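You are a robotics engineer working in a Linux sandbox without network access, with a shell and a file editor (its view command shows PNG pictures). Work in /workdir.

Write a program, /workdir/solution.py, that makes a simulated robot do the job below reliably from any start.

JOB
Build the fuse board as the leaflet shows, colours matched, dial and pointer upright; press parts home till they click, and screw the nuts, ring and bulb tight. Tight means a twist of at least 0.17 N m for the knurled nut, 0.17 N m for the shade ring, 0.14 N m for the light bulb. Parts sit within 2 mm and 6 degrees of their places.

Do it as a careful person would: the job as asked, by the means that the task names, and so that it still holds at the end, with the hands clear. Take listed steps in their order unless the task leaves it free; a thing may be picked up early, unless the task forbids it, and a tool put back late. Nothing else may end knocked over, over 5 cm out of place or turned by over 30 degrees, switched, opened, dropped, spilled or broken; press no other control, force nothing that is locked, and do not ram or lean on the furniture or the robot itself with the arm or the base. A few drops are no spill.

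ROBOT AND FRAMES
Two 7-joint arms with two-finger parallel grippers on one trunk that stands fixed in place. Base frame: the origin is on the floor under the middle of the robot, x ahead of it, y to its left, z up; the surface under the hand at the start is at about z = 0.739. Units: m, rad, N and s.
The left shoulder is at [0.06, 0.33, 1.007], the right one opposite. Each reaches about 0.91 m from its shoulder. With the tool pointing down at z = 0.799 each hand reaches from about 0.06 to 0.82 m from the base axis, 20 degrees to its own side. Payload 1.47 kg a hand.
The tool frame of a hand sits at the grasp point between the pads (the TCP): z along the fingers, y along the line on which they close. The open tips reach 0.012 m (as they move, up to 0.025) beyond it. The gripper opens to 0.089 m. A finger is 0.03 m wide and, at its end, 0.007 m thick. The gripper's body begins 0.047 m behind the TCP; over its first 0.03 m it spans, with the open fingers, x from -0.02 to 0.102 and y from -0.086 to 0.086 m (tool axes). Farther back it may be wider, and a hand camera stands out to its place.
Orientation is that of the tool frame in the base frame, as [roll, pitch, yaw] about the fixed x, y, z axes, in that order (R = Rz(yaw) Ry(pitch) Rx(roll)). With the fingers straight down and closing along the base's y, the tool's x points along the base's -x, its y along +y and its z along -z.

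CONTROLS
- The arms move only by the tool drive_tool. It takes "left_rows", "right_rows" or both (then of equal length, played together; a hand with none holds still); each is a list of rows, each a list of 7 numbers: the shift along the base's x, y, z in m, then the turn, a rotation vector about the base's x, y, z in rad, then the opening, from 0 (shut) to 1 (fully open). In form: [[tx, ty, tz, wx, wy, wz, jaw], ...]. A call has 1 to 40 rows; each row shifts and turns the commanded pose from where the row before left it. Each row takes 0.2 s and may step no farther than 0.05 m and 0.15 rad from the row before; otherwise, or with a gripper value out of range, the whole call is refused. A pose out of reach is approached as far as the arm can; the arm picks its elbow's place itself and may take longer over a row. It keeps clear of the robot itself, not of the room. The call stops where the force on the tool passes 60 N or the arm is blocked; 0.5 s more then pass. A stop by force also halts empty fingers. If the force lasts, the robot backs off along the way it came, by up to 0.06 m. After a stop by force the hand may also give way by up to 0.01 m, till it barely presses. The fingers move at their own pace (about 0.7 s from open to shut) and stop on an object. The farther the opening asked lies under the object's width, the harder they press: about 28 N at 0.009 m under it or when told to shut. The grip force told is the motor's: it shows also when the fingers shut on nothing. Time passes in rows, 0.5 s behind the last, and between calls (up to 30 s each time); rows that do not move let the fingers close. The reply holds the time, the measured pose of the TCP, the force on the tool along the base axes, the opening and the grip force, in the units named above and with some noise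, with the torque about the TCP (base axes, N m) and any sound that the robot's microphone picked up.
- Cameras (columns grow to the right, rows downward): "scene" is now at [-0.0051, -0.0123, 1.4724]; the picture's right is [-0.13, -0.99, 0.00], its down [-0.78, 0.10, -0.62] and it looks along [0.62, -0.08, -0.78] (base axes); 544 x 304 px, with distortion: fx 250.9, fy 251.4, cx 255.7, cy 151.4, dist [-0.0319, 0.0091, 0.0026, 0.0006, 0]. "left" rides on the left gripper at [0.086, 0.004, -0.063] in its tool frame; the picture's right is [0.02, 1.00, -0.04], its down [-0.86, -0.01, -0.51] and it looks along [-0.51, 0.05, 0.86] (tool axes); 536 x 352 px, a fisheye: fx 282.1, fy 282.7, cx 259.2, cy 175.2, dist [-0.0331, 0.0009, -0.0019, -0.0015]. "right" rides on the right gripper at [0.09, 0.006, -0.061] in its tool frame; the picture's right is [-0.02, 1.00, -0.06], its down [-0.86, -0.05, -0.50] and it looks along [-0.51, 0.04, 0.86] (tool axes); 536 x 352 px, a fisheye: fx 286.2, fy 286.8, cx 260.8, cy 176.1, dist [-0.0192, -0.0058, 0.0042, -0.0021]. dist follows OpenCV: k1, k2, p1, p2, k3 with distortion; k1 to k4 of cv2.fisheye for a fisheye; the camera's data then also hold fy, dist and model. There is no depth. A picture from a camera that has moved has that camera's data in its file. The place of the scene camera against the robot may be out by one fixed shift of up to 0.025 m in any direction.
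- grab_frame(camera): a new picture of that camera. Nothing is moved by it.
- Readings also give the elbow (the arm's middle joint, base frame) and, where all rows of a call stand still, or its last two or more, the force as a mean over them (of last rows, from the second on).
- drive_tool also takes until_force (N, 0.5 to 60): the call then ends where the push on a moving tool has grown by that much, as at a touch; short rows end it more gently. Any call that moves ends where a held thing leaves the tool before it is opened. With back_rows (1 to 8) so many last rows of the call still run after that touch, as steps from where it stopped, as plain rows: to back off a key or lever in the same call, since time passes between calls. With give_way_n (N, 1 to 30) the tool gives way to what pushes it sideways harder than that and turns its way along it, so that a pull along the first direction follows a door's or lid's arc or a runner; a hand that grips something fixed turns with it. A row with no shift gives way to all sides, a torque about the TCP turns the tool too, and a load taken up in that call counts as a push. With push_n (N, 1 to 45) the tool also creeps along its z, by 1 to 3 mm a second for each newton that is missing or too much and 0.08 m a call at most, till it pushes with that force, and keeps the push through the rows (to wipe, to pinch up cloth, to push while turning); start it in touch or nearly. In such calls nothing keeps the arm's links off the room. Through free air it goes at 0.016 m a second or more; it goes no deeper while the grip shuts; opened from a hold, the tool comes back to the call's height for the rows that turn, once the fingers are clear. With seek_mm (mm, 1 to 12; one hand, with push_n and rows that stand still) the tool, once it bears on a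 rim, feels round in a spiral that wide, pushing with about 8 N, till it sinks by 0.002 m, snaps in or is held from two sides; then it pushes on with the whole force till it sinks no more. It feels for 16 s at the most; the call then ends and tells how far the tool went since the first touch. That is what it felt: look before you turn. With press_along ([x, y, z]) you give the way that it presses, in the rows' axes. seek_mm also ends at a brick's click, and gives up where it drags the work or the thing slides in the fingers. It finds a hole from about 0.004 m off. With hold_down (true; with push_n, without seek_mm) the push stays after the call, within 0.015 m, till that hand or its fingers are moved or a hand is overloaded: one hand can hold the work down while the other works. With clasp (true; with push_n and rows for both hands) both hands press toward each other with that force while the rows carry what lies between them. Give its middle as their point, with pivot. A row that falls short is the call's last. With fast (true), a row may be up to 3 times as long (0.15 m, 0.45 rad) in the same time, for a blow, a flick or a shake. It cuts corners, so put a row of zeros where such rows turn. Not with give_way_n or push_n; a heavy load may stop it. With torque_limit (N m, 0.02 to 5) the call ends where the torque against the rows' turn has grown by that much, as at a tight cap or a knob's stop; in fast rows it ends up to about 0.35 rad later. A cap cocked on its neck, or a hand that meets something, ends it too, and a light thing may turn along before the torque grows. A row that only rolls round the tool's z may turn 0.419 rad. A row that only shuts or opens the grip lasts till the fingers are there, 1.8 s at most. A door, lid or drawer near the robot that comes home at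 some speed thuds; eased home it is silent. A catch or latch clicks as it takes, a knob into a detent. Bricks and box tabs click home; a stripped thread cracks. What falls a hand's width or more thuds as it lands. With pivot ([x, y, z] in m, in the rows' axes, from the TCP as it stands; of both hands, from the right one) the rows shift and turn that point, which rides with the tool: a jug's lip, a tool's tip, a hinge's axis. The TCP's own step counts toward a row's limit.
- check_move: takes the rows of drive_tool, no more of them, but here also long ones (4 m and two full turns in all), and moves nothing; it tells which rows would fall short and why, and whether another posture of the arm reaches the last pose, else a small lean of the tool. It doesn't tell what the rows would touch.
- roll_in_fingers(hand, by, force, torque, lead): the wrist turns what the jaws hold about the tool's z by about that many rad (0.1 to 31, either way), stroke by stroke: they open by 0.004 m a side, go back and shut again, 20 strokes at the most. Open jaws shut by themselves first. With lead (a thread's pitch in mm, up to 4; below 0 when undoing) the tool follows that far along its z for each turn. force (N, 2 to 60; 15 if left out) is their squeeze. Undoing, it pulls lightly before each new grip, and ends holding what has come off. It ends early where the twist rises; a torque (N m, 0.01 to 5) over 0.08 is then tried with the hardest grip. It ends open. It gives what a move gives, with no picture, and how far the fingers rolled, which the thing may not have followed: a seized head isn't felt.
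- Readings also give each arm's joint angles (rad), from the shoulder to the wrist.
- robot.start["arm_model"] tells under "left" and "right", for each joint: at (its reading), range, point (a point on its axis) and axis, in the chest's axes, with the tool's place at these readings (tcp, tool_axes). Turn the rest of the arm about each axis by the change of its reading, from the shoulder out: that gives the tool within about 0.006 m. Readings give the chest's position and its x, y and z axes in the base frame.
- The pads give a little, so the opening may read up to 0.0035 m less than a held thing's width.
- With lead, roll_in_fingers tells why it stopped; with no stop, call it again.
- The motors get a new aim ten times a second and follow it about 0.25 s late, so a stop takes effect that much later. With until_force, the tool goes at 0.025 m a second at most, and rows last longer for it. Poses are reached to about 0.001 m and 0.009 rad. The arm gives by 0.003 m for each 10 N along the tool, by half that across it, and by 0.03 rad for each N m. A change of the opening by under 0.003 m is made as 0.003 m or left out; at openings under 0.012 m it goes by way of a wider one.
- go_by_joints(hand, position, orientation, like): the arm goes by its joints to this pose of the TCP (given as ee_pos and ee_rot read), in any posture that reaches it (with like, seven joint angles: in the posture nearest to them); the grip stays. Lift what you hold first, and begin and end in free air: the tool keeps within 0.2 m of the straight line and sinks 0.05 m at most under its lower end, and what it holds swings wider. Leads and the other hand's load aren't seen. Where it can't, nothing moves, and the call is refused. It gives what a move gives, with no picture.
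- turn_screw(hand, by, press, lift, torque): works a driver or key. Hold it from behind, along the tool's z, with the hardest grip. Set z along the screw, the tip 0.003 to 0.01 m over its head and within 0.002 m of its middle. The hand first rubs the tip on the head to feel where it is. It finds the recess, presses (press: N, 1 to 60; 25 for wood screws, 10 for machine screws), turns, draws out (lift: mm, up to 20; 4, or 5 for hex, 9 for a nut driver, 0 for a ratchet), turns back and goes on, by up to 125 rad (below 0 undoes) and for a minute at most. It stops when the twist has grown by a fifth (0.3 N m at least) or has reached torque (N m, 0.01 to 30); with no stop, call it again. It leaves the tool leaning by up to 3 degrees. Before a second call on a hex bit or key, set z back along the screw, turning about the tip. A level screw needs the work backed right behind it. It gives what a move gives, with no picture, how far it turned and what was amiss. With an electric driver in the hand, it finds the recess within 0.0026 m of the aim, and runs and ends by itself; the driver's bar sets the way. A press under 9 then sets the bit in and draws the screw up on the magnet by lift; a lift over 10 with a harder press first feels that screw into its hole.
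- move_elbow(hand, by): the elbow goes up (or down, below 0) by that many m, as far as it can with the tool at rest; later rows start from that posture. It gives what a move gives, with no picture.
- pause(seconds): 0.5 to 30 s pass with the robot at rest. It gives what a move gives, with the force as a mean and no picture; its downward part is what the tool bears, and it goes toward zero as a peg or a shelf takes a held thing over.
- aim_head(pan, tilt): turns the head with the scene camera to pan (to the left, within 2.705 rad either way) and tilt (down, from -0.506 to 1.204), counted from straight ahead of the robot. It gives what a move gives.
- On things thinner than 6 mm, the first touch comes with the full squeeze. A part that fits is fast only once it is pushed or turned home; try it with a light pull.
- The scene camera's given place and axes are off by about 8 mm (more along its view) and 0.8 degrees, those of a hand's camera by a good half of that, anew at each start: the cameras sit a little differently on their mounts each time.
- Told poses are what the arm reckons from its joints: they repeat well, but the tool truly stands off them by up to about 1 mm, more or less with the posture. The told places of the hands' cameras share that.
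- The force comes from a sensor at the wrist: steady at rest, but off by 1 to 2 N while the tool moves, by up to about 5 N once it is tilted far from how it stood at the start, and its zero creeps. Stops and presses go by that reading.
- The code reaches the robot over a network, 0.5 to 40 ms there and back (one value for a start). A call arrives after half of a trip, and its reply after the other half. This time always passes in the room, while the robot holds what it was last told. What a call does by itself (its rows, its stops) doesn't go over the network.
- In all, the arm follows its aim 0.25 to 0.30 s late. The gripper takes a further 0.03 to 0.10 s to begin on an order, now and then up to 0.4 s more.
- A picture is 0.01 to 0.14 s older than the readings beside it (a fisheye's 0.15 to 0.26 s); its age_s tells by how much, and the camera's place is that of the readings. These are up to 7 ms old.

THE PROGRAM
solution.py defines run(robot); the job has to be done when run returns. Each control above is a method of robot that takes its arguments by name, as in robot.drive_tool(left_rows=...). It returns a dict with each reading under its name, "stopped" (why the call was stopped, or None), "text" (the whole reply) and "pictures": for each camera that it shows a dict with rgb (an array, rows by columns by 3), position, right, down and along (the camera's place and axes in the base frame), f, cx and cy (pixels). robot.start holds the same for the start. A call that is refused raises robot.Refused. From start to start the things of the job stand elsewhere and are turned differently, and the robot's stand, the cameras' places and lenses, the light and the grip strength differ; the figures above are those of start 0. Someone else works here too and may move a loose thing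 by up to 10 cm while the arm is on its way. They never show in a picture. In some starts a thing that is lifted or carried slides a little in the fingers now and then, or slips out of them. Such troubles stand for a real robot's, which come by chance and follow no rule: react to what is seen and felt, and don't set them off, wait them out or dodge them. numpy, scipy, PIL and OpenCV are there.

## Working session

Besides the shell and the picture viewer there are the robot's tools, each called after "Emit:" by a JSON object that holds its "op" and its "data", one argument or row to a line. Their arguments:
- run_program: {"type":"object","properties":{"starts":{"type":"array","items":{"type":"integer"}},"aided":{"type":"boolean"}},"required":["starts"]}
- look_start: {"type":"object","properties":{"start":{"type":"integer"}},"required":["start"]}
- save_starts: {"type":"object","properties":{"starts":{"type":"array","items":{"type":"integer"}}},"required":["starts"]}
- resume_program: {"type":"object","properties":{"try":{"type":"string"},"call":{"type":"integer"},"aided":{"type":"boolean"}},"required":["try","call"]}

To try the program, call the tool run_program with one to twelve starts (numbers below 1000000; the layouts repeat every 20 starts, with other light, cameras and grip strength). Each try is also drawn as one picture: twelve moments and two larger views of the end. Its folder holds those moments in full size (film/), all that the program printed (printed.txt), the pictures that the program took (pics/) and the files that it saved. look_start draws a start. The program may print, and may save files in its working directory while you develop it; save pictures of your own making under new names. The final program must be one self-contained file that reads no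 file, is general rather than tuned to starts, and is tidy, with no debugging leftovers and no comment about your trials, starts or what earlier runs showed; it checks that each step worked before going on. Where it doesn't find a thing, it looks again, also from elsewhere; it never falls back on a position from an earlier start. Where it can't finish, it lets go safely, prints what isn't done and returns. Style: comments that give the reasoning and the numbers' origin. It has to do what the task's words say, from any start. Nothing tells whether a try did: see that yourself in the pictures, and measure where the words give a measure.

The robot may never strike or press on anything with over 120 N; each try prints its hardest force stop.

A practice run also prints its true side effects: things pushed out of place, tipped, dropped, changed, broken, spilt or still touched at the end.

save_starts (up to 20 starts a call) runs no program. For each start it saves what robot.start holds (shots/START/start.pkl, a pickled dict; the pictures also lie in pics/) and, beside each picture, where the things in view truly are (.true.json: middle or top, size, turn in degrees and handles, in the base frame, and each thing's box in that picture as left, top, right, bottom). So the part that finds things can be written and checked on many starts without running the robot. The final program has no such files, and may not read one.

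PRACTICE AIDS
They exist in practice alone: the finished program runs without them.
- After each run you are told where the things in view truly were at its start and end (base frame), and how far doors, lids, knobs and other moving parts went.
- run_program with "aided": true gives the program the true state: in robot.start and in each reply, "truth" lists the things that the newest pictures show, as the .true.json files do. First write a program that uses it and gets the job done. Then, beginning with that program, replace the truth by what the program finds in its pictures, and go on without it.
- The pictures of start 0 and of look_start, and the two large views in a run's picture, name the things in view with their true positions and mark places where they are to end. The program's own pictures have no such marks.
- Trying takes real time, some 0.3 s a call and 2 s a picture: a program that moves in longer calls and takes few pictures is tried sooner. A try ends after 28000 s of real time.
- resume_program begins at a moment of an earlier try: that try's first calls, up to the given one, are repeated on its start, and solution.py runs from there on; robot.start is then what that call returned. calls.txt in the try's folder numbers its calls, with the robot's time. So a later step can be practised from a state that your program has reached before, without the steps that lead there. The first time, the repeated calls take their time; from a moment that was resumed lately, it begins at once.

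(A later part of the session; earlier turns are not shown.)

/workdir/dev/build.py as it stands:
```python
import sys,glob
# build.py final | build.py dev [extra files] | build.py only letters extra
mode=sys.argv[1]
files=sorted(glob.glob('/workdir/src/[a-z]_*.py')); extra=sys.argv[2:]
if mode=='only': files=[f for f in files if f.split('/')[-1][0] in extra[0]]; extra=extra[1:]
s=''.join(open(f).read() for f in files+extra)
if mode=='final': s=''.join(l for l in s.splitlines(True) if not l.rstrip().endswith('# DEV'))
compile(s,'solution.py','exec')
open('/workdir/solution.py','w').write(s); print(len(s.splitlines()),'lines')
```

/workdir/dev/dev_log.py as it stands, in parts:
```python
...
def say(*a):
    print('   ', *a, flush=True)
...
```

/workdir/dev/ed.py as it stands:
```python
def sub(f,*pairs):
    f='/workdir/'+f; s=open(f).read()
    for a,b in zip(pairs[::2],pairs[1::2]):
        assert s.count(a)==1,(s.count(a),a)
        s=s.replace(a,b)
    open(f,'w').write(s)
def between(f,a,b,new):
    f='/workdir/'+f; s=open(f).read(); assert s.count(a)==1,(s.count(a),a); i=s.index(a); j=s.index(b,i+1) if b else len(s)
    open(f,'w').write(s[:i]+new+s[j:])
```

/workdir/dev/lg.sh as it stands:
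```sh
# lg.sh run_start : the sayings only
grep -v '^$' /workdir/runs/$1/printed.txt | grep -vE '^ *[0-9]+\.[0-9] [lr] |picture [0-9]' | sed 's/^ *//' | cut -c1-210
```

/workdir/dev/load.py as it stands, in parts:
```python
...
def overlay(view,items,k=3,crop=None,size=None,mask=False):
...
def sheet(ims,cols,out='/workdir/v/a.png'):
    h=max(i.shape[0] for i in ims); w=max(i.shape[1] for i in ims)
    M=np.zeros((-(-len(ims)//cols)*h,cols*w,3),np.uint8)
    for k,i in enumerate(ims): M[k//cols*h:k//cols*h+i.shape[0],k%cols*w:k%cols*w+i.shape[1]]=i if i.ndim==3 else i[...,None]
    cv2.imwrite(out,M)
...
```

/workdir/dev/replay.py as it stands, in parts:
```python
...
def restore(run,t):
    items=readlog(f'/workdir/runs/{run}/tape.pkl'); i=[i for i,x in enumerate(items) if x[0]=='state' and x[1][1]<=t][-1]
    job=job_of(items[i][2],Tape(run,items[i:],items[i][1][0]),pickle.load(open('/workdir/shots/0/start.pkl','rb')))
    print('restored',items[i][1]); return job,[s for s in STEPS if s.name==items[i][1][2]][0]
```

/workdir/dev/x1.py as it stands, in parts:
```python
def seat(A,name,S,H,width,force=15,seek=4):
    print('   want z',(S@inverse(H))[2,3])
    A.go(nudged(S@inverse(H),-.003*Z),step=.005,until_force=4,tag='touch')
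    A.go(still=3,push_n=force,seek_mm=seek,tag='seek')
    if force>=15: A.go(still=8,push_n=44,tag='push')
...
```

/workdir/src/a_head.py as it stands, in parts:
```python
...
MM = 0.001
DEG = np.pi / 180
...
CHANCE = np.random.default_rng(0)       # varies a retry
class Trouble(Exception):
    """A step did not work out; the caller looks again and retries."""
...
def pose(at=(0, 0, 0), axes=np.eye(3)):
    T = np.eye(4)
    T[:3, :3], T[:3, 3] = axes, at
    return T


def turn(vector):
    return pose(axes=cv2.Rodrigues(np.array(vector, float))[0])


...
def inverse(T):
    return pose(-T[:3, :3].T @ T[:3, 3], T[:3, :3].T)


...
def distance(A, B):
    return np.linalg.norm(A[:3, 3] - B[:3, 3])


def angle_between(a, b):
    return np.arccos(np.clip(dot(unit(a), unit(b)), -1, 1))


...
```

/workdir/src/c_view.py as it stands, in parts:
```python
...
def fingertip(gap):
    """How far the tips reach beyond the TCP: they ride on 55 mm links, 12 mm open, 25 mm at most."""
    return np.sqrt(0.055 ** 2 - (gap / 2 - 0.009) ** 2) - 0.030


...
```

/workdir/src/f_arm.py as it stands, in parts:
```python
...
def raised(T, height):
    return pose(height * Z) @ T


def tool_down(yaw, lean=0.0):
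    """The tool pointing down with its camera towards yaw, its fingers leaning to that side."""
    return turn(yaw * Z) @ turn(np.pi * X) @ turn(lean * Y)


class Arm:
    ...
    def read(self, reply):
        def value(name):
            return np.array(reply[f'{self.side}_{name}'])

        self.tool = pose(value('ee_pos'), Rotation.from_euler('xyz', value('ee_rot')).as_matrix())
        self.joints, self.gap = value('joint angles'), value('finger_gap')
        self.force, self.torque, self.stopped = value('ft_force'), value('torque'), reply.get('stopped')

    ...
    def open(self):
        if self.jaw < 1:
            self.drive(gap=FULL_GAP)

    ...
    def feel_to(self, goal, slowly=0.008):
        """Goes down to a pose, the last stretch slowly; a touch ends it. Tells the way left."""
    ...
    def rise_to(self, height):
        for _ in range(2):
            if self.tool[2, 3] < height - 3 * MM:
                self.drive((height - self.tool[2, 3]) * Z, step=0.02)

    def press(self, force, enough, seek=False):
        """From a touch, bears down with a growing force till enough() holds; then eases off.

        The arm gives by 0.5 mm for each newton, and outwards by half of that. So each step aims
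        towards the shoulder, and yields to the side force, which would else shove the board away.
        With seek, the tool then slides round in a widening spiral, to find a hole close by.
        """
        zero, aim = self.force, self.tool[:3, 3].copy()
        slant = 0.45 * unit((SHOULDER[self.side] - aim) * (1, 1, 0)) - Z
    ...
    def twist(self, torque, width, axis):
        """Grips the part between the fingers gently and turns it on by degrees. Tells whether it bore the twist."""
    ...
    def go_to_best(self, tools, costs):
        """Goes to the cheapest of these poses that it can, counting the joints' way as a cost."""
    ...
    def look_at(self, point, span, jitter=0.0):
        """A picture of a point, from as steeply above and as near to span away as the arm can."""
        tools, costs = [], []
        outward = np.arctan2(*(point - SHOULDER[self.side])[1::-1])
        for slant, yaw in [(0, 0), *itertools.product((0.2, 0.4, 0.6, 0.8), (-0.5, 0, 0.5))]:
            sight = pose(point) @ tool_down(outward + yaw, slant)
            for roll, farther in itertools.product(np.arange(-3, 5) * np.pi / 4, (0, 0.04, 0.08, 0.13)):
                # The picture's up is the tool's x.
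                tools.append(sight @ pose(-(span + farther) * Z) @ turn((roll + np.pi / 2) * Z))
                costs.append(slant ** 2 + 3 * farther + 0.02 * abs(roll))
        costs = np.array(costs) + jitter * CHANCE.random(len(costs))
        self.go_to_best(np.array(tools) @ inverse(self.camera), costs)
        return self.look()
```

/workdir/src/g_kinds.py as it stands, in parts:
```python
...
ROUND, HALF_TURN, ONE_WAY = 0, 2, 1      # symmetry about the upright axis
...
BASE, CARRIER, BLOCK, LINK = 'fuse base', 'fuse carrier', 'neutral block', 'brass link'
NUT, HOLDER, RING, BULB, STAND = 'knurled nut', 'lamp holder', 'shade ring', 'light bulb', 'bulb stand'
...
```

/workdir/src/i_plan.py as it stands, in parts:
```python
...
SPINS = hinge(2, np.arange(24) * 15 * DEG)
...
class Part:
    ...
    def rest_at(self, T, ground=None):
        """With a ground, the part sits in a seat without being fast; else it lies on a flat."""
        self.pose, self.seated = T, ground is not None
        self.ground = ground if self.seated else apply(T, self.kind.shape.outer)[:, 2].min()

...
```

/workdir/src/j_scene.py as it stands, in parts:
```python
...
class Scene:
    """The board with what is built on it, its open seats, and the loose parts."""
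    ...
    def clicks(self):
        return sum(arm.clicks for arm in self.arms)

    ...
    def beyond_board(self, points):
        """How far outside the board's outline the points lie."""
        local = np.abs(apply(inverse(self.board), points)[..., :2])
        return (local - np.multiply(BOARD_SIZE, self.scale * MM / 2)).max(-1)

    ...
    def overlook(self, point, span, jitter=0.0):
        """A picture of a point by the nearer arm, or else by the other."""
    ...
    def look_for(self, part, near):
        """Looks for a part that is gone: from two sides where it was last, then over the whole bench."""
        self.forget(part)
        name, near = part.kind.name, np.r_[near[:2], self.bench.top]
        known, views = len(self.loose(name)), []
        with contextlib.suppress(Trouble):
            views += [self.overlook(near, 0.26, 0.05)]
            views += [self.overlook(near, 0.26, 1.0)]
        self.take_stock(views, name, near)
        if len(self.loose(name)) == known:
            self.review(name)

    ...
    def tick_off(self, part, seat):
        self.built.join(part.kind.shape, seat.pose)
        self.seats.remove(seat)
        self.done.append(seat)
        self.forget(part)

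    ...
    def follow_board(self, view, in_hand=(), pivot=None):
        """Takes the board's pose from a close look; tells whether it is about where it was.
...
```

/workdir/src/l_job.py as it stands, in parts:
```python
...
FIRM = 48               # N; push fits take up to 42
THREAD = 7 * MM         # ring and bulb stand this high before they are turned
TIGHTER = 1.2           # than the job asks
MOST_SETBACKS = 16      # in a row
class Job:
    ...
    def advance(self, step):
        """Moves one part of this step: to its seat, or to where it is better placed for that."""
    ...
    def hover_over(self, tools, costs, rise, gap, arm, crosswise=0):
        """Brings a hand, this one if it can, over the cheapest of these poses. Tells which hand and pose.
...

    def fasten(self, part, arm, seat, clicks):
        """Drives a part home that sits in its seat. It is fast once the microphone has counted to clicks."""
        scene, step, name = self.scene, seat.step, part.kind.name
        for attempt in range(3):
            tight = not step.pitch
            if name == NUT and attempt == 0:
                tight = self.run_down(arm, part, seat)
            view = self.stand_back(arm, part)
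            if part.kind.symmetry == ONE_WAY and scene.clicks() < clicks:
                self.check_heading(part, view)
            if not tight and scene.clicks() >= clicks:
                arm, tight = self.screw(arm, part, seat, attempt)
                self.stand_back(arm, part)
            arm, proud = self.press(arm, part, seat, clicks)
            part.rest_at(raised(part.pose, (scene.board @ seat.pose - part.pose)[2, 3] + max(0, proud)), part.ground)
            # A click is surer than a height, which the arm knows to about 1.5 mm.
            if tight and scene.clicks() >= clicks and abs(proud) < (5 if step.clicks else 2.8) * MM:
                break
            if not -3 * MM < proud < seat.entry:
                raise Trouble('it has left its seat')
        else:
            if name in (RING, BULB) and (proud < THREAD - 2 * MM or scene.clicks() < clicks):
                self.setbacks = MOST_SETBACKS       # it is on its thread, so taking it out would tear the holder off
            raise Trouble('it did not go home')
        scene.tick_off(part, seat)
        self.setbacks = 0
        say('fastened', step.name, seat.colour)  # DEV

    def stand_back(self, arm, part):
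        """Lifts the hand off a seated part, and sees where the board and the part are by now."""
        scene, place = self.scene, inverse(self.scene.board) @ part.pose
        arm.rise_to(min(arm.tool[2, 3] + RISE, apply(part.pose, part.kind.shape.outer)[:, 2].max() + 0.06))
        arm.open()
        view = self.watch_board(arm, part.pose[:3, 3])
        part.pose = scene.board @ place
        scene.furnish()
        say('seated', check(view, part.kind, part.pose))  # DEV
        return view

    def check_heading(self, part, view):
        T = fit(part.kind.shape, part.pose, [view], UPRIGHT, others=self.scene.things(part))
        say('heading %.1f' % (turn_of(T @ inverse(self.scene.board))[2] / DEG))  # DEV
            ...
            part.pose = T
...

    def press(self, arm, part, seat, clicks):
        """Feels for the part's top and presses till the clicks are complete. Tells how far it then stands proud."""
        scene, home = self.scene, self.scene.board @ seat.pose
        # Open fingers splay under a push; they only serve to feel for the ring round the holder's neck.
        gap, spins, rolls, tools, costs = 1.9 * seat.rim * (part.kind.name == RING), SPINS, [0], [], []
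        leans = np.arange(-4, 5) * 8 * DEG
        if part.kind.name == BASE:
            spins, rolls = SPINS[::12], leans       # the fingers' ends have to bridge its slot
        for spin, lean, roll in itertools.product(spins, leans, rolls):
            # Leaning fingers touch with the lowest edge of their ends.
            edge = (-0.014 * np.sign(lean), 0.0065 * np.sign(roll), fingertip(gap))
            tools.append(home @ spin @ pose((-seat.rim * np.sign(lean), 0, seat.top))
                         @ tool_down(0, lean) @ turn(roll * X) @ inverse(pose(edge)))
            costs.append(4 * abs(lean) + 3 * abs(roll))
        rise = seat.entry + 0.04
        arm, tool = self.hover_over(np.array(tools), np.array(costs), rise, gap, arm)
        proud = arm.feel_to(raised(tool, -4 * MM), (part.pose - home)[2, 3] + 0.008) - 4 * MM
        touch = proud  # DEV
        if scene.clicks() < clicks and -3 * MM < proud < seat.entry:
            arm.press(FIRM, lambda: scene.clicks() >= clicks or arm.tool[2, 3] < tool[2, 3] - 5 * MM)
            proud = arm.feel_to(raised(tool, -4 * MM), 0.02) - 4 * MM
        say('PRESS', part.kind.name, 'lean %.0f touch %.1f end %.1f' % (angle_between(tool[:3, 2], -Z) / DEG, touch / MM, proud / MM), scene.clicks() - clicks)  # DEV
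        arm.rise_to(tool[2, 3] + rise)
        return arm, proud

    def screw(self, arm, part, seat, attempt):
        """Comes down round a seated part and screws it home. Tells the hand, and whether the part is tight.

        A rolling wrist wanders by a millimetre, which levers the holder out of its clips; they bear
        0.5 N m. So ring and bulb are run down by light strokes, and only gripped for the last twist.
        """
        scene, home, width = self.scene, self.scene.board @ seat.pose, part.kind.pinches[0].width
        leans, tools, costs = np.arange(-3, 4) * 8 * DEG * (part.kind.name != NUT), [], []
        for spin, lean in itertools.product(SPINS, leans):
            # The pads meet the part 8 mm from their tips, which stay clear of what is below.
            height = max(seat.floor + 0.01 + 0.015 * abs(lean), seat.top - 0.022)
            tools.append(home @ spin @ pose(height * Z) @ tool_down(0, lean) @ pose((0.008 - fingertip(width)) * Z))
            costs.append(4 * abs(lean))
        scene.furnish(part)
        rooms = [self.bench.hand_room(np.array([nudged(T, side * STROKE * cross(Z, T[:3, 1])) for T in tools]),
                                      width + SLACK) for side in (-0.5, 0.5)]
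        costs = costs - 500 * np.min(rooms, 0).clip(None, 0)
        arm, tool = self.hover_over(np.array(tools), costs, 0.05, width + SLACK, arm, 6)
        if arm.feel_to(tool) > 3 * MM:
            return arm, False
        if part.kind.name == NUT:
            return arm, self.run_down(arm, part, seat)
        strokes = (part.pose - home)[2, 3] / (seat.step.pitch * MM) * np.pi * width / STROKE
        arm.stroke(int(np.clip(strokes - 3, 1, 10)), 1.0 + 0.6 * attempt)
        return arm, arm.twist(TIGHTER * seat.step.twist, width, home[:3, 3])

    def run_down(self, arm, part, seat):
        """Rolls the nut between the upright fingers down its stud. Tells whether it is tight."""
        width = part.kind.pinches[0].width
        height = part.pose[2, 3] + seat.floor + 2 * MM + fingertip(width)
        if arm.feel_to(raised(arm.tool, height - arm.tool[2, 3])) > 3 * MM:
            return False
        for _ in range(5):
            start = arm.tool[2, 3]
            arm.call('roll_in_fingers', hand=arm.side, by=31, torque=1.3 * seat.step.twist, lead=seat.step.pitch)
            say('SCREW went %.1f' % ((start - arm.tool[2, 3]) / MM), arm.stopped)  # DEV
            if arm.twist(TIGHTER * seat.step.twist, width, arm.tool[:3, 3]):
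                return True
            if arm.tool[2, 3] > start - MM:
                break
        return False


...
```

```bash
cd /workdir && for d in runs/01[1-8]_*; do grep -hE "SCREW|twists" $d/printed.txt | grep -A1 "twist at" | grep -v '^--' | sed 's/ *SCREW//; s/went.*//; s/ *twists//; s/  */ /g' | tr '\n' ' '; echo; done | grep -v '^ *$'; grep -v '^$' runs/013_start5/printed.txt | sed 's/, / /g; s/\.0\b//g; s/yaw [-0-9.]* //' | tail -32 | cut -c1-110
```

```text
 knurled nut   [0.25 0.29]  knurled nut   [0.15 0.22 0.24]  shade ring   [0.25 0.24]  light bulb   [0.2 0.2] 
 knurled nut   [0.24 0.28]  knurled nut   [0.22 0.22]  shade ring   [0.2 0.51 0.54] 
 knurled nut   [0.14 0.18 0.21 0.18 0.22 0.2 0.29 0.12 0.24 0.31]  knurled nut   [0.24 0.23]  shade ring   [0.14 0.2 0.54 0.52]  light bulb   [0.09 0.09 0.08 0.1 0.5 0.53] 
 shade ring   [0.21 0.23]  light bulb   [0.08 0.26 0.25] 
 shade ring   [0.26 0.28] 
 shade ring   [0.15 0.22 0.24]  light bulb   [0.1 0.26 0.24] 
 shade ring   [0.17 0.15 0.5 0.49] 
 shade ring   [0.16 0.18 0.24 0.27]  light bulb   [0.18 0.55] 
 shade ring   [0.08 0.1 0.18 0.17 0.23 0.17 0.23 0.24]  shade ring   [ 0.06 0.1 0.09 0.07 0.1 0.06 0.09 0.05 0.08 0.12 0.04 0.04 0. 0. -0.01]  shade ring   [0.14 0.52 0.51] 
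119.5 start [661.1 -220.4 845.1] F [-0.3 -0.2 0.1] T [0.02 -0.03 -0.01] g44.5/28 
121.2 d[0 0 -21.6 0] [660.7 -220.3 823.1] F [-0.3 -0.2 0.1] T [0.01 -0.05 0.01] g44.5/28 
122.2 d[0 0 0 0] [660.7 -220.4 823.1] F [-0.2 -0.2 0.4] T [0.03 -0.03 0.01] g54.3/0 
123.1 d[0 0 -5.1 0] [661.1 -220.2 817.7] F [-0.2 -0.3 0.1] T [0.04 -0.04 0.01] g54.3/0 
174.5 roll{'by': 31 'force': 15 'torque': 0.22 'lead': 3} [661 -221.2 813] F [-0.5 -0.1 0.3] T [0.01 -0.08 0] 
176.2 d[0 0 0 0] [661 -221.2 813.1] F [-0.2 -0.3 0.2] T [0.04 -0.05 0] g44.9/28 
177.2 d[0 0 0 -0.4]{'torque_limit': 0.25} [661.1 -221 813.1] F [-0.4 0.2 0.2] T [0.02 -0.07 -0.18] g44.9/28 st
177.9 d[0 0 0 0] [661.1 -221 813.1] F [-0.3 0.1 -0.1] T [0 -0.04 -0.18] g44.9/27 
178.9 d[0 0 0 0] [661.1 -221 813.1] F [-0.4 -0.3 -0.1] T [0.03 -0.06 0] g59.5/0 
180 d[0 0 60 0] [660.7 -220.5 872.8] F [-0.3 -0.5 -0.1] T [0.06 -0.04 0] g59.5/0 
```

```bash
cd /workdir/dev && python3 - <<'E'
from ed import *
sub('src/l_job.py','TIGHTER = 1.2           # than the job asks','TIGHTER = 0.06          # N m more than the job asks: three times what the wrist misreads',
'arm.twist(TIGHTER * seat.step.twist, width, home','arm.twist(seat.step.twist + TIGHTER, width, home',
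'''        width = part.kind.pinches[0].width
''','''        width, twist = part.kind.pinches[0].width, seat.step.twist + TIGHTER
''','torque=1.3 * seat.step.twist','torque=twist','arm.twist(TIGHTER * seat.step.twist, width, arm','arm.twist(twist, width, arm')
E
cd ..; sh dev/lg.sh 018_start11 | grep -n "askew" | head -3; sh dev/lg.sh 018_start11 | grep -B14 -A36 -m1 "sits askew" | cut -c1-190
```

```text
104:voltmeter: it sits askew; trying again
set down at -0.3
@ call 265
===== voltmeter
plan 0.24 left lean 0>0 w54.9 o66.9 True [0.7089 0.1613 0.8026] None
confirm voltmeter 0.83 [0.92 0.8  0.95] rivals [('0.68', 0), ('0.50', 179), ('0.44', 77)] moved [0.6 0.4] TRUE-est(tool) [-0.4  0.6 -0.1] tilt 0 yaw 0.0/0
plan 0.14 left lean 0>0 w54.9 o66.9 True [0.7089 0.1613 0.8026] None
in hand [0.88 0.73 0.29 0.35 0.21] px 0.5 TRUE-est(tool) [-1.   0.3  0.1] tilt 0 yaw 0.0/0
in hand [0.93 0.77 0.29 0.37 0.2 ] px 0.9 TRUE-est(tool) [-0.7 -0.2  0.3] tilt 0 yaw -92.0/-91
board moved [0.2 0.3] 0.06 agree 0.81
worked from 18.3 to 10.9
insert left 10.9 of 20.3
board moved [-0.1 -0.3] 0.0 agree 0.75
seated TRUE-est(tool) [0.8 0.6 9.1] tilt 0 yaw -94.0/-91
heading 4.7
voltmeter: it sits askew; trying again
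@ call 293
===== voltmeter
plan 1.22 left lean 0>0 w54.9 o66.9 False [0.38   0.0175 0.7823] None
confirm voltmeter 0.45 [0.67 0.29 0.97] rivals [] moved [-0.3  0. ] TRUE-est(tool) [1.8 0.2 8.4] tilt 0 yaw -94.0/-85
plan 1.21 left lean 0>0 w54.9 o66.9 False [0.38   0.0175 0.7823] None
found voltmeter [0.7148 0.1599 0.7787] 0.58 tilt 0
voltmeter: the fingers shut on nothing; trying again
@ call 310
===== voltmeter
plan 0.17 left lean 0>0 w54.9 o66.9 True [0.7089 0.1613 0.8026] None
confirm voltmeter 0.37 [0.48 0.31 0.93] rivals [('0.51', 179), ('0.50', 0), ('0.42', 77)] moved [ -7.4 -12.8] TRUE-est(tool) [-13.1   1.5  18.5] tilt 0 yaw -95.0/-104
plan 0.10 left lean 0>0 w54.9 o66.9 True [0.7089 0.1613 0.8026] None
found voltmeter [0.7138 0.1597 0.7787] 0.59 tilt 180
voltmeter: the fingers shut on nothing; trying again
@ call 326
===== voltmeter
plan 4.74 left lean 53>-38 w45.7 o57.7 False [ 0.3972 -0.0022  0.7761] None
confirm voltmeter 0.61 [0.67 0.57 0.97] rivals [('0.61', 179), ('0.60', 0), ('0.46', 90)] moved [0.1 0.2] TRUE-est(tool) [-15.    1.1  10.9] tilt 0 yaw -95.0/-94
plan 4.78 left lean 53>-38 w45.7 o57.7 False [ 0.3972 -0.0022  0.7761] None
found voltmeter [0.7134 0.1597 0.7787] 0.54 tilt 180
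voltmeter: the fingers shut on nothing; trying again
@ call 343
board found again [0.6537 0.0419]
found voltmeter [0.714  0.1596 0.7787] 0.81 tilt 0
found fuse base [0.6544 0.3465 0.738 ] 0.79 tilt 0
found fuse base [0.4583 0.3093 0.738 ] 0.77 tilt 0
found fuse base [0.4772 0.1051 0.738 ] 0.76 tilt 0
found bulb stand [ 0.7646 -0.3136  0.738 ] 0.61 tilt 0
===== voltmeter
plan 2.18 left lean 0>0 w54.9 o66.9 False [0.38   0.0225 0.7823] None
confirm voltmeter 0.88 [0.93 0.87 0.98] rivals [] moved [-0.4 -0.4] TRUE-est(tool) [-0.4 -0.5 -1.5] tilt 0 yaw -95.0/-95
plan 1.96 left lean 0>0 w54.9 o66.9 False [0.38   0.0225 0.7823] None
set down at -1.0
@ call 398
board found again [0.6541 0.0416]
found fuse base [0.4584 0.309  0.738 ] 0.85 tilt 0
```

```bash
cd /workdir && cat src/h_find.py | sed -n '60,163p'; grep -B1 "@ call 293" runs/018_start11/printed.txt | head -1 | cut -c1-20; cat dev/load.py | head -20
```

```text
            pixels = view.project(apply(T, points[paints == paint]))
            tones.append(sample(view.tones, pixels)[view.shows(pixels)] - self.panel.get(view.side, 0))
        return np.vstack(tones)

    def learn_panel(self, board, T, views):
        self.panel = {side: np.median(self.tones_of(board, T, [v for v in views if v.side == side], PANEL), 0)
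                      for side in self.bench.wood}

    @staticmethod
    def tints(tones):
        """How far these tones, on the whole, depart from white towards each tint."""
        hue = unit((tones[:, :2] - TONES[WHITE][0][:2]).sum(0))
        return {c: hue @ unit(np.subtract(TONES[c][0], TONES[WHITE][0])[:2]) for c in (RED, YELLOW, BLUE)}

    def patch_colours(self, board, scale, views):
        """The colours of the three ways, from left to right; the board bears the leaflet's marks."""
        tints = []
        for x in WAYS:
            points = apply(board, np.array([(x + dx, PATCH_Y, PANEL_TOP) for dx in (-8, 0, 8)]) * scale * MM)
            tints.append(self.tints(np.vstack([sample(v.tones, v.project(points)) - self.panel[v.side]
                                               for v in self.best_views(points[1], views, (), 3)])))
        return max(itertools.permutations(tints[0]), key=lambda order: sum(t[c] for t, c in zip(tints, order)))

    def paint_layers(self, tones, side, outside=True):
        """For each paint, and for the ground, how much these tones speak for it (0 to 1)."""
        wood = self.bench.wood[side].copy()
        # The light falls unevenly, so the wood's brightness is taken from among these tones.
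        alike = np.linalg.norm((tones - wood)[..., :2], axis=-1) < 0.06
        wood[2] = np.median(np.r_[tones[alike & outside][:, 2], wood[2]])
        wood = likelihood(tones, wood, (0.03, 0.04, 0.17))
        p = {paint: likelihood(tones - self.panel[side], *TONES[paint]) for paint in TONES}
        p[TINT], p[ANY] = p[RED] + p[YELLOW] + p[BLUE], 3.0
        ground = wood + p[PANEL]
        return np.array([p[k] / (p[k] + (wood if k == PANEL else ground) + 3) for k in range(GROUND)]
                        + [ground / (ground + 3)], 'f4')

    def merit(self, shape, T, views, others=()):
        """How well the pictures agree with the shape at T (0 to 1): colours, edges, surroundings."""
        sums, totals = np.zeros(3), np.full(3, 1e-9)
        for view in views:
            points, areas, paints = shape.skin_seen(apply(inverse(T), view.eye))
            pixels = view.project(apply(T, points))
            areas = areas * (view.shows(pixels) & ~view.hidden(apply(T, points), others)) / areas.sum()
            edges = view.project(view.outline(shape, T, others)[0])
            if len(edges) < 8:
                continue
            ring = around(edges, 2 + 2.5 * MM * view.focal[0] / np.linalg.norm(view.eye - T[:3, 3]))
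            layers = self.paint_layers(sample(view.tones, np.vstack([pixels, ring])), view.side,
                                       np.arange(-len(pixels), 16) >= 0)
            painted = areas * (paints != ANY)
            sums += (painted @ layers[paints, np.arange(len(paints))], areas.sum() * view.agreement(shape, T, others),
                     view.shows(ring) @ layers[GROUND, -16:])
            totals += painted.sum(), areas.sum(), view.shows(ring).sum()
        self.terms = sums / totals  # DEV
        colours, edges, ground = sums / totals
        return (0.45 * colours + 0.55 * edges) * (0.4 + 0.6 * ground) * min(1, totals[1] / 0.3)

    @staticmethod
    def best_views(point, views, others, count):
        """The pictures that show this place nearest, steepest and least covered."""
        places = point + np.vstack([0.03 * circle(8), 0.012 * circle(8)])
        worth = [np.mean(v.shows(v.project(places)) & ~v.hidden(places, others)) ** 3
                 * (v.eye[2] - point[2]) / np.linalg.norm(v.eye - point) ** 2.5 for v in views]
        return [views[i] for i in np.argsort(worth)[::-1][:count] if worth[i] > max(0.2, 0.4 * max(worth))]

    def scan(self, view, spot, wanted):
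        """The best template of each (kind, rest) within 3 cm of a spot: (score, kind, rest, pose)."""
        sight = unit(view.eye - spot - AIM_HEIGHT * Z)
        facing, slant = turn(np.arctan2(sight[1], sight[0]) * Z), np.arccos(sight[2])
        axes = (facing @ turn(slant * Y))[:3, :2].T * PIXEL
        pixels = view.project(spot + AIM_HEIGHT * Z + np.moveaxis(np.mgrid[-69:70, -69:70], 0, -1) @ axes)
        rgb = cv2.GaussianBlur(sample(view.rgb, pixels).astype('f4'), (0, 0), 0.7)
        across, down = (cv2.Sobel(rgb, -1, i, 1 - i) / 4 for i in (1, 0))
        rises = np.array([np.linalg.norm(down * c - across * s, axis=2) for c, s, _ in circle(12)[:6]])
        rises *= (rises / (rises.max(0) + 1)) ** 4
        layers = np.vstack([self.paint_layers(sample(view.tones, pixels), view.side), rises / (rises + 14)])
        layers = (np.where(view.shows(pixels), layers, 0.35) * 255).astype('u1')
        windows = np.lib.stride_tricks.sliding_window_view(layers, (39, 39), (1, 2))
        for kind, rest in wanted:
            poses, t = kind.looks(rest, round(slant / 0.2) * 0.2)
            scores = windows[t[..., 0], t[..., 1] + 50, t[..., 2] + 50].sum(1, dtype='u2')
            i, *place = np.unravel_index(scores.argmax(), scores.shape)
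            shift = np.subtract(place, 19) @ axes
            yield scores.max() / 96 / 255, kind, rest, pose(spot + shift - sight * shift[2] / sight[2]) @ facing @ poses[i]

    def search(self, wanted, spots, views, others):
        """Sightings (merit, kind, tints, pose) of the wanted (kind, rest) near these spots, best first."""
        guesses = [guess for spot in spots for view in self.best_views(spot + AIM_HEIGHT * Z, views, others, 1)
                   for guess in self.scan(view, spot, wanted)]
        tried, sightings = {pair: [] for pair in wanted}, []
        for score, kind, rest, T in sorted(guesses, key=lambda g: -g[0]):
            before = tried[kind, rest]
            if score > 0.35 and len(before) < 10 and all(distance(T, U) > 0.01 for U in before):
                before.append(T)
                best = self.best_views(apply(T, kind.shape.middle), views, others, 3)
                if best:
                    sightings.append(self.examine(kind, T, best, others))
        return sorted(sightings, key=lambda s: -s[0])

    def examine(self, kind, T, views, others):
        size = views[0].focal[0] * MM / np.linalg.norm(views[0].eye - T[:3, 3])
        T = fit(kind.shape, T, views, FLAT, np.maximum(2, size * np.array([3.5, 2.5, 2, 1.5, 1])), others)
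        tints = self.tints(self.tones_of(kind.shape, T, views, TINT))
        return self.merit(kind.shape, T, views, others), kind, tints, T
 495.9 r drive d=[0.
import os
os.environ['OPENBLAS_NUM_THREADS']='1'
import glob,pickle,sys,time,json
for _f in sorted(glob.glob('/workdir/src/[a-y]_*.py')): exec(compile(open(_f).read(),_f,'exec'))
np.set_printoptions(precision=4,suppress=True,linewidth=160)
def overlay(view,items,k=3,crop=None,size=None,mask=False):
    im=view.rgb[...,::-1].copy(); im=(255*(im/255)**.75).astype('u1')
    if mask: im[view.valid==0,2]=120
    x0=y0=0
    if crop is not None:
        c=view.project(crop[0]); h=int(crop[1]*view.focal[0]/np.linalg.norm(crop[0]-view.eye))+2
        x0,y0=int(c[0])-h,int(c[1])-h; k=size/(2*h)
        im=cv2.warpAffine(im,np.array([[1,0,-x0],[0,1,-y0]],float),(2*h,2*h)); im=cv2.resize(im,(size,size),interpolation=cv2.INTER_CUBIC)
    else: im=cv2.resize(im,None,fx=k,fy=k,interpolation=cv2.INTER_CUBIC)
    for sh,T in items:
        for p in view.project(view.outline(sh,T)[0]):
            x,y=((p-(x0,y0)+.5)*k-.5).round().astype(int); cv2.circle(im,(int(x),int(y)),1 if k>2.5 else 0,(0,255,0),-1)
    return im[::-1,::-1].copy()
def sheet(ims,cols,out='/workdir/v/a.png'):
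    h=max(i.shape[0] for i in ims); w=max(i.shape[1] for i in ims)
```

```bash
cd /workdir && cat > t.py <<'E'
exec(open('dev/replay.py').read())
job,step=restore('018_start11',497)
_li=Scene.look_in
def li(s,seat,views):
    r=_li(s,seat,views); print('LOOKIN',len(views),[(round(m,2),((p.pose-s.board@seat.pose)[:3,3]/MM).round(1)) for m,p in r], s.finder.terms); 
    sheet([overlay(v,[(r[0][1].kind.shape,r[0][1].pose)],crop=(r[0][1].pose[:3,3],.07),size=400) for v in views[:2]],2)
    raise SystemExit
Scene.look_in=li
job.advance(step)
E
python3 t.py 2>&1 | tail -3 | cut -c1-300
```

```text
 513.5 l drive d=[0.0, 0.0, 0.0] [682.7, 199.8, 892.1] F [0.3, -0.7, 0.2] g88.7 
    picture 44
LOOKIN 2 [(np.float64(0.37), array([0. , 0. , 0.8])), (np.float64(0.38), array([0., 0., 5.])), (np.float64(0.38), array([0. , 0. , 8.2]))] [0.684  0.351  0.9387]
```

View /workdir/v/a.png

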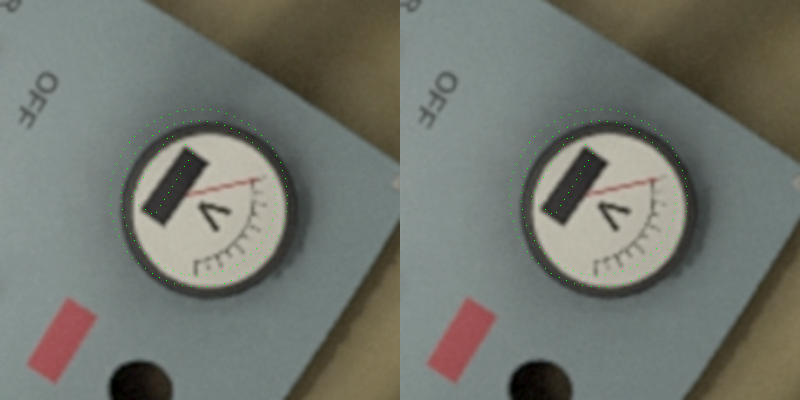

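```bash
cd /workdir/dev && python3 - <<'E'
from ed import *
sub('src/f_arm.py','''        costs = np.array(costs) + jitter * CHANCE.random(len(costs))
        self.go_to_best(np.array(tools) @ inverse(self.camera), costs)
''','''        stale = [distance(T, self.tool @ self.camera) < 0.06 for T in tools]
        self.go_to_best(np.array(tools) @ inverse(self.camera), costs + jitter * (CHANCE.random(len(costs)) + stale))
''')
sub('src/j_scene.py','''            views += [self.overlook(near, 0.26, 0.05)]
''','''            views += [self.overlook(near, 0.26, 0.05)]
            if self.beyond_board(near) < 0:
                self.follow_board(views[0])
''')
between('src/l_job.py','    def fasten(','    def stand_back(','''    def fasten(self, part, arm, seat, clicks):
        """Drives a part home that sits in its seat. It is fast once the microphone has counted to clicks."""
        scene, step = self.scene, seat.step
        for attempt in range(3):
            tight = self.run_down(arm, part, seat) if step.name == NUT and attempt == 0 else not step.pitch
            view = self.stand_back(arm, part)
            if not tight and scene.clicks() >= clicks:
                arm, tight = self.screw(arm, part, seat, attempt)
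                self.stand_back(arm, part)
            arm, top = self.hover_over_top(arm, part, seat)
            proud = self.feel_top(arm, part, seat, top)
            touch = proud  # DEV
            if scene.clicks() < clicks:
                if part.kind.symmetry == ONE_WAY:
                    self.check_heading(part, view)
                arm.press(FIRM, lambda: scene.clicks() >= clicks or arm.tool[2, 3] < top[2, 3] - 3 * MM)
                proud = self.feel_top(arm, part, seat, top)
            say('PRESS', step.name, 'lean %.0f touch %.1f end %.1f' % (angle_between(top[:3, 2], -Z) / DEG, touch / MM, proud / MM), scene.clicks() - clicks)  # DEV
            arm.rise_to(top[2, 3] + seat.entry + 0.04)
            # A click is surer than a height, which the arm knows to about 1.5 mm.
            if tight and scene.clicks() >= clicks and abs(proud) < (6 if step.clicks else 2.5) * MM:
                break
            if not -3 * MM < proud < seat.entry:
                raise Trouble('it has left its seat')
        else:
            if step.name in (RING, BULB) and (proud < THREAD - 2 * MM or scene.clicks() < clicks):
                self.setbacks = MOST_SETBACKS       # it is on its thread: lifting it would tear the holder out
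            raise Trouble('it did not go home')
        scene.tick_off(part, seat)
        self.setbacks = 0
        say('fastened', step.name, seat.colour)  # DEV

''')
between('src/l_job.py','    def press(','    def screw(','''    def hover_over_top(self, arm, part, seat):
        """Brings fingertips over a seated part. Tells the hand, and its pose when it touches the part at home."""
        home = self.scene.board @ seat.pose
        # Open fingers splay under a push; they only serve to feel for the ring round the holder's neck.
        gap, spins, rolls, tools, costs = 1.9 * seat.rim * (part.kind.name == RING), SPINS, [0], [], []
        leans = np.arange(-4, 5) * 8 * DEG
        if part.kind.name == BASE:
            spins, rolls = SPINS[::12], leans       # the fingers' ends have to bridge its slot
        for spin, lean, roll in itertools.product(spins, leans, rolls):
            # Leaning fingers touch with the lowest edge of their ends.
            edge = (-0.014 * np.sign(lean), 0.0065 * np.sign(roll), fingertip(gap))
            tools.append(home @ spin @ pose((-seat.rim * np.sign(lean), 0, seat.top))
                         @ tool_down(0, lean) @ turn(roll * X) @ inverse(pose(edge)))
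            costs.append(4 * abs(lean) + 3 * abs(roll))
        return self.hover_over(np.array(tools), np.array(costs), seat.entry + 0.04, gap, arm)

    def feel_top(self, arm, part, seat, top):
        """Tells, and takes into its pose, how far a seated part stands proud."""
        known = (part.pose - self.scene.board @ seat.pose)[2, 3]
        proud = arm.feel_to(raised(top, -4 * MM), known + 0.008) - 4 * MM
        part.rest_at(raised(part.pose, max(0, proud) - known), part.ground)
        return proud

''')
sub('src/l_job.py','''            if scene.clicks() < clicks:
                if part.kind''','''            if scene.clicks() < clicks and -3 * MM < proud < seat.entry:
                if part.kind''')
E
cd ..; python3 dev/build.py dev dev/dev_log.py
```

```text
2449 lines
```

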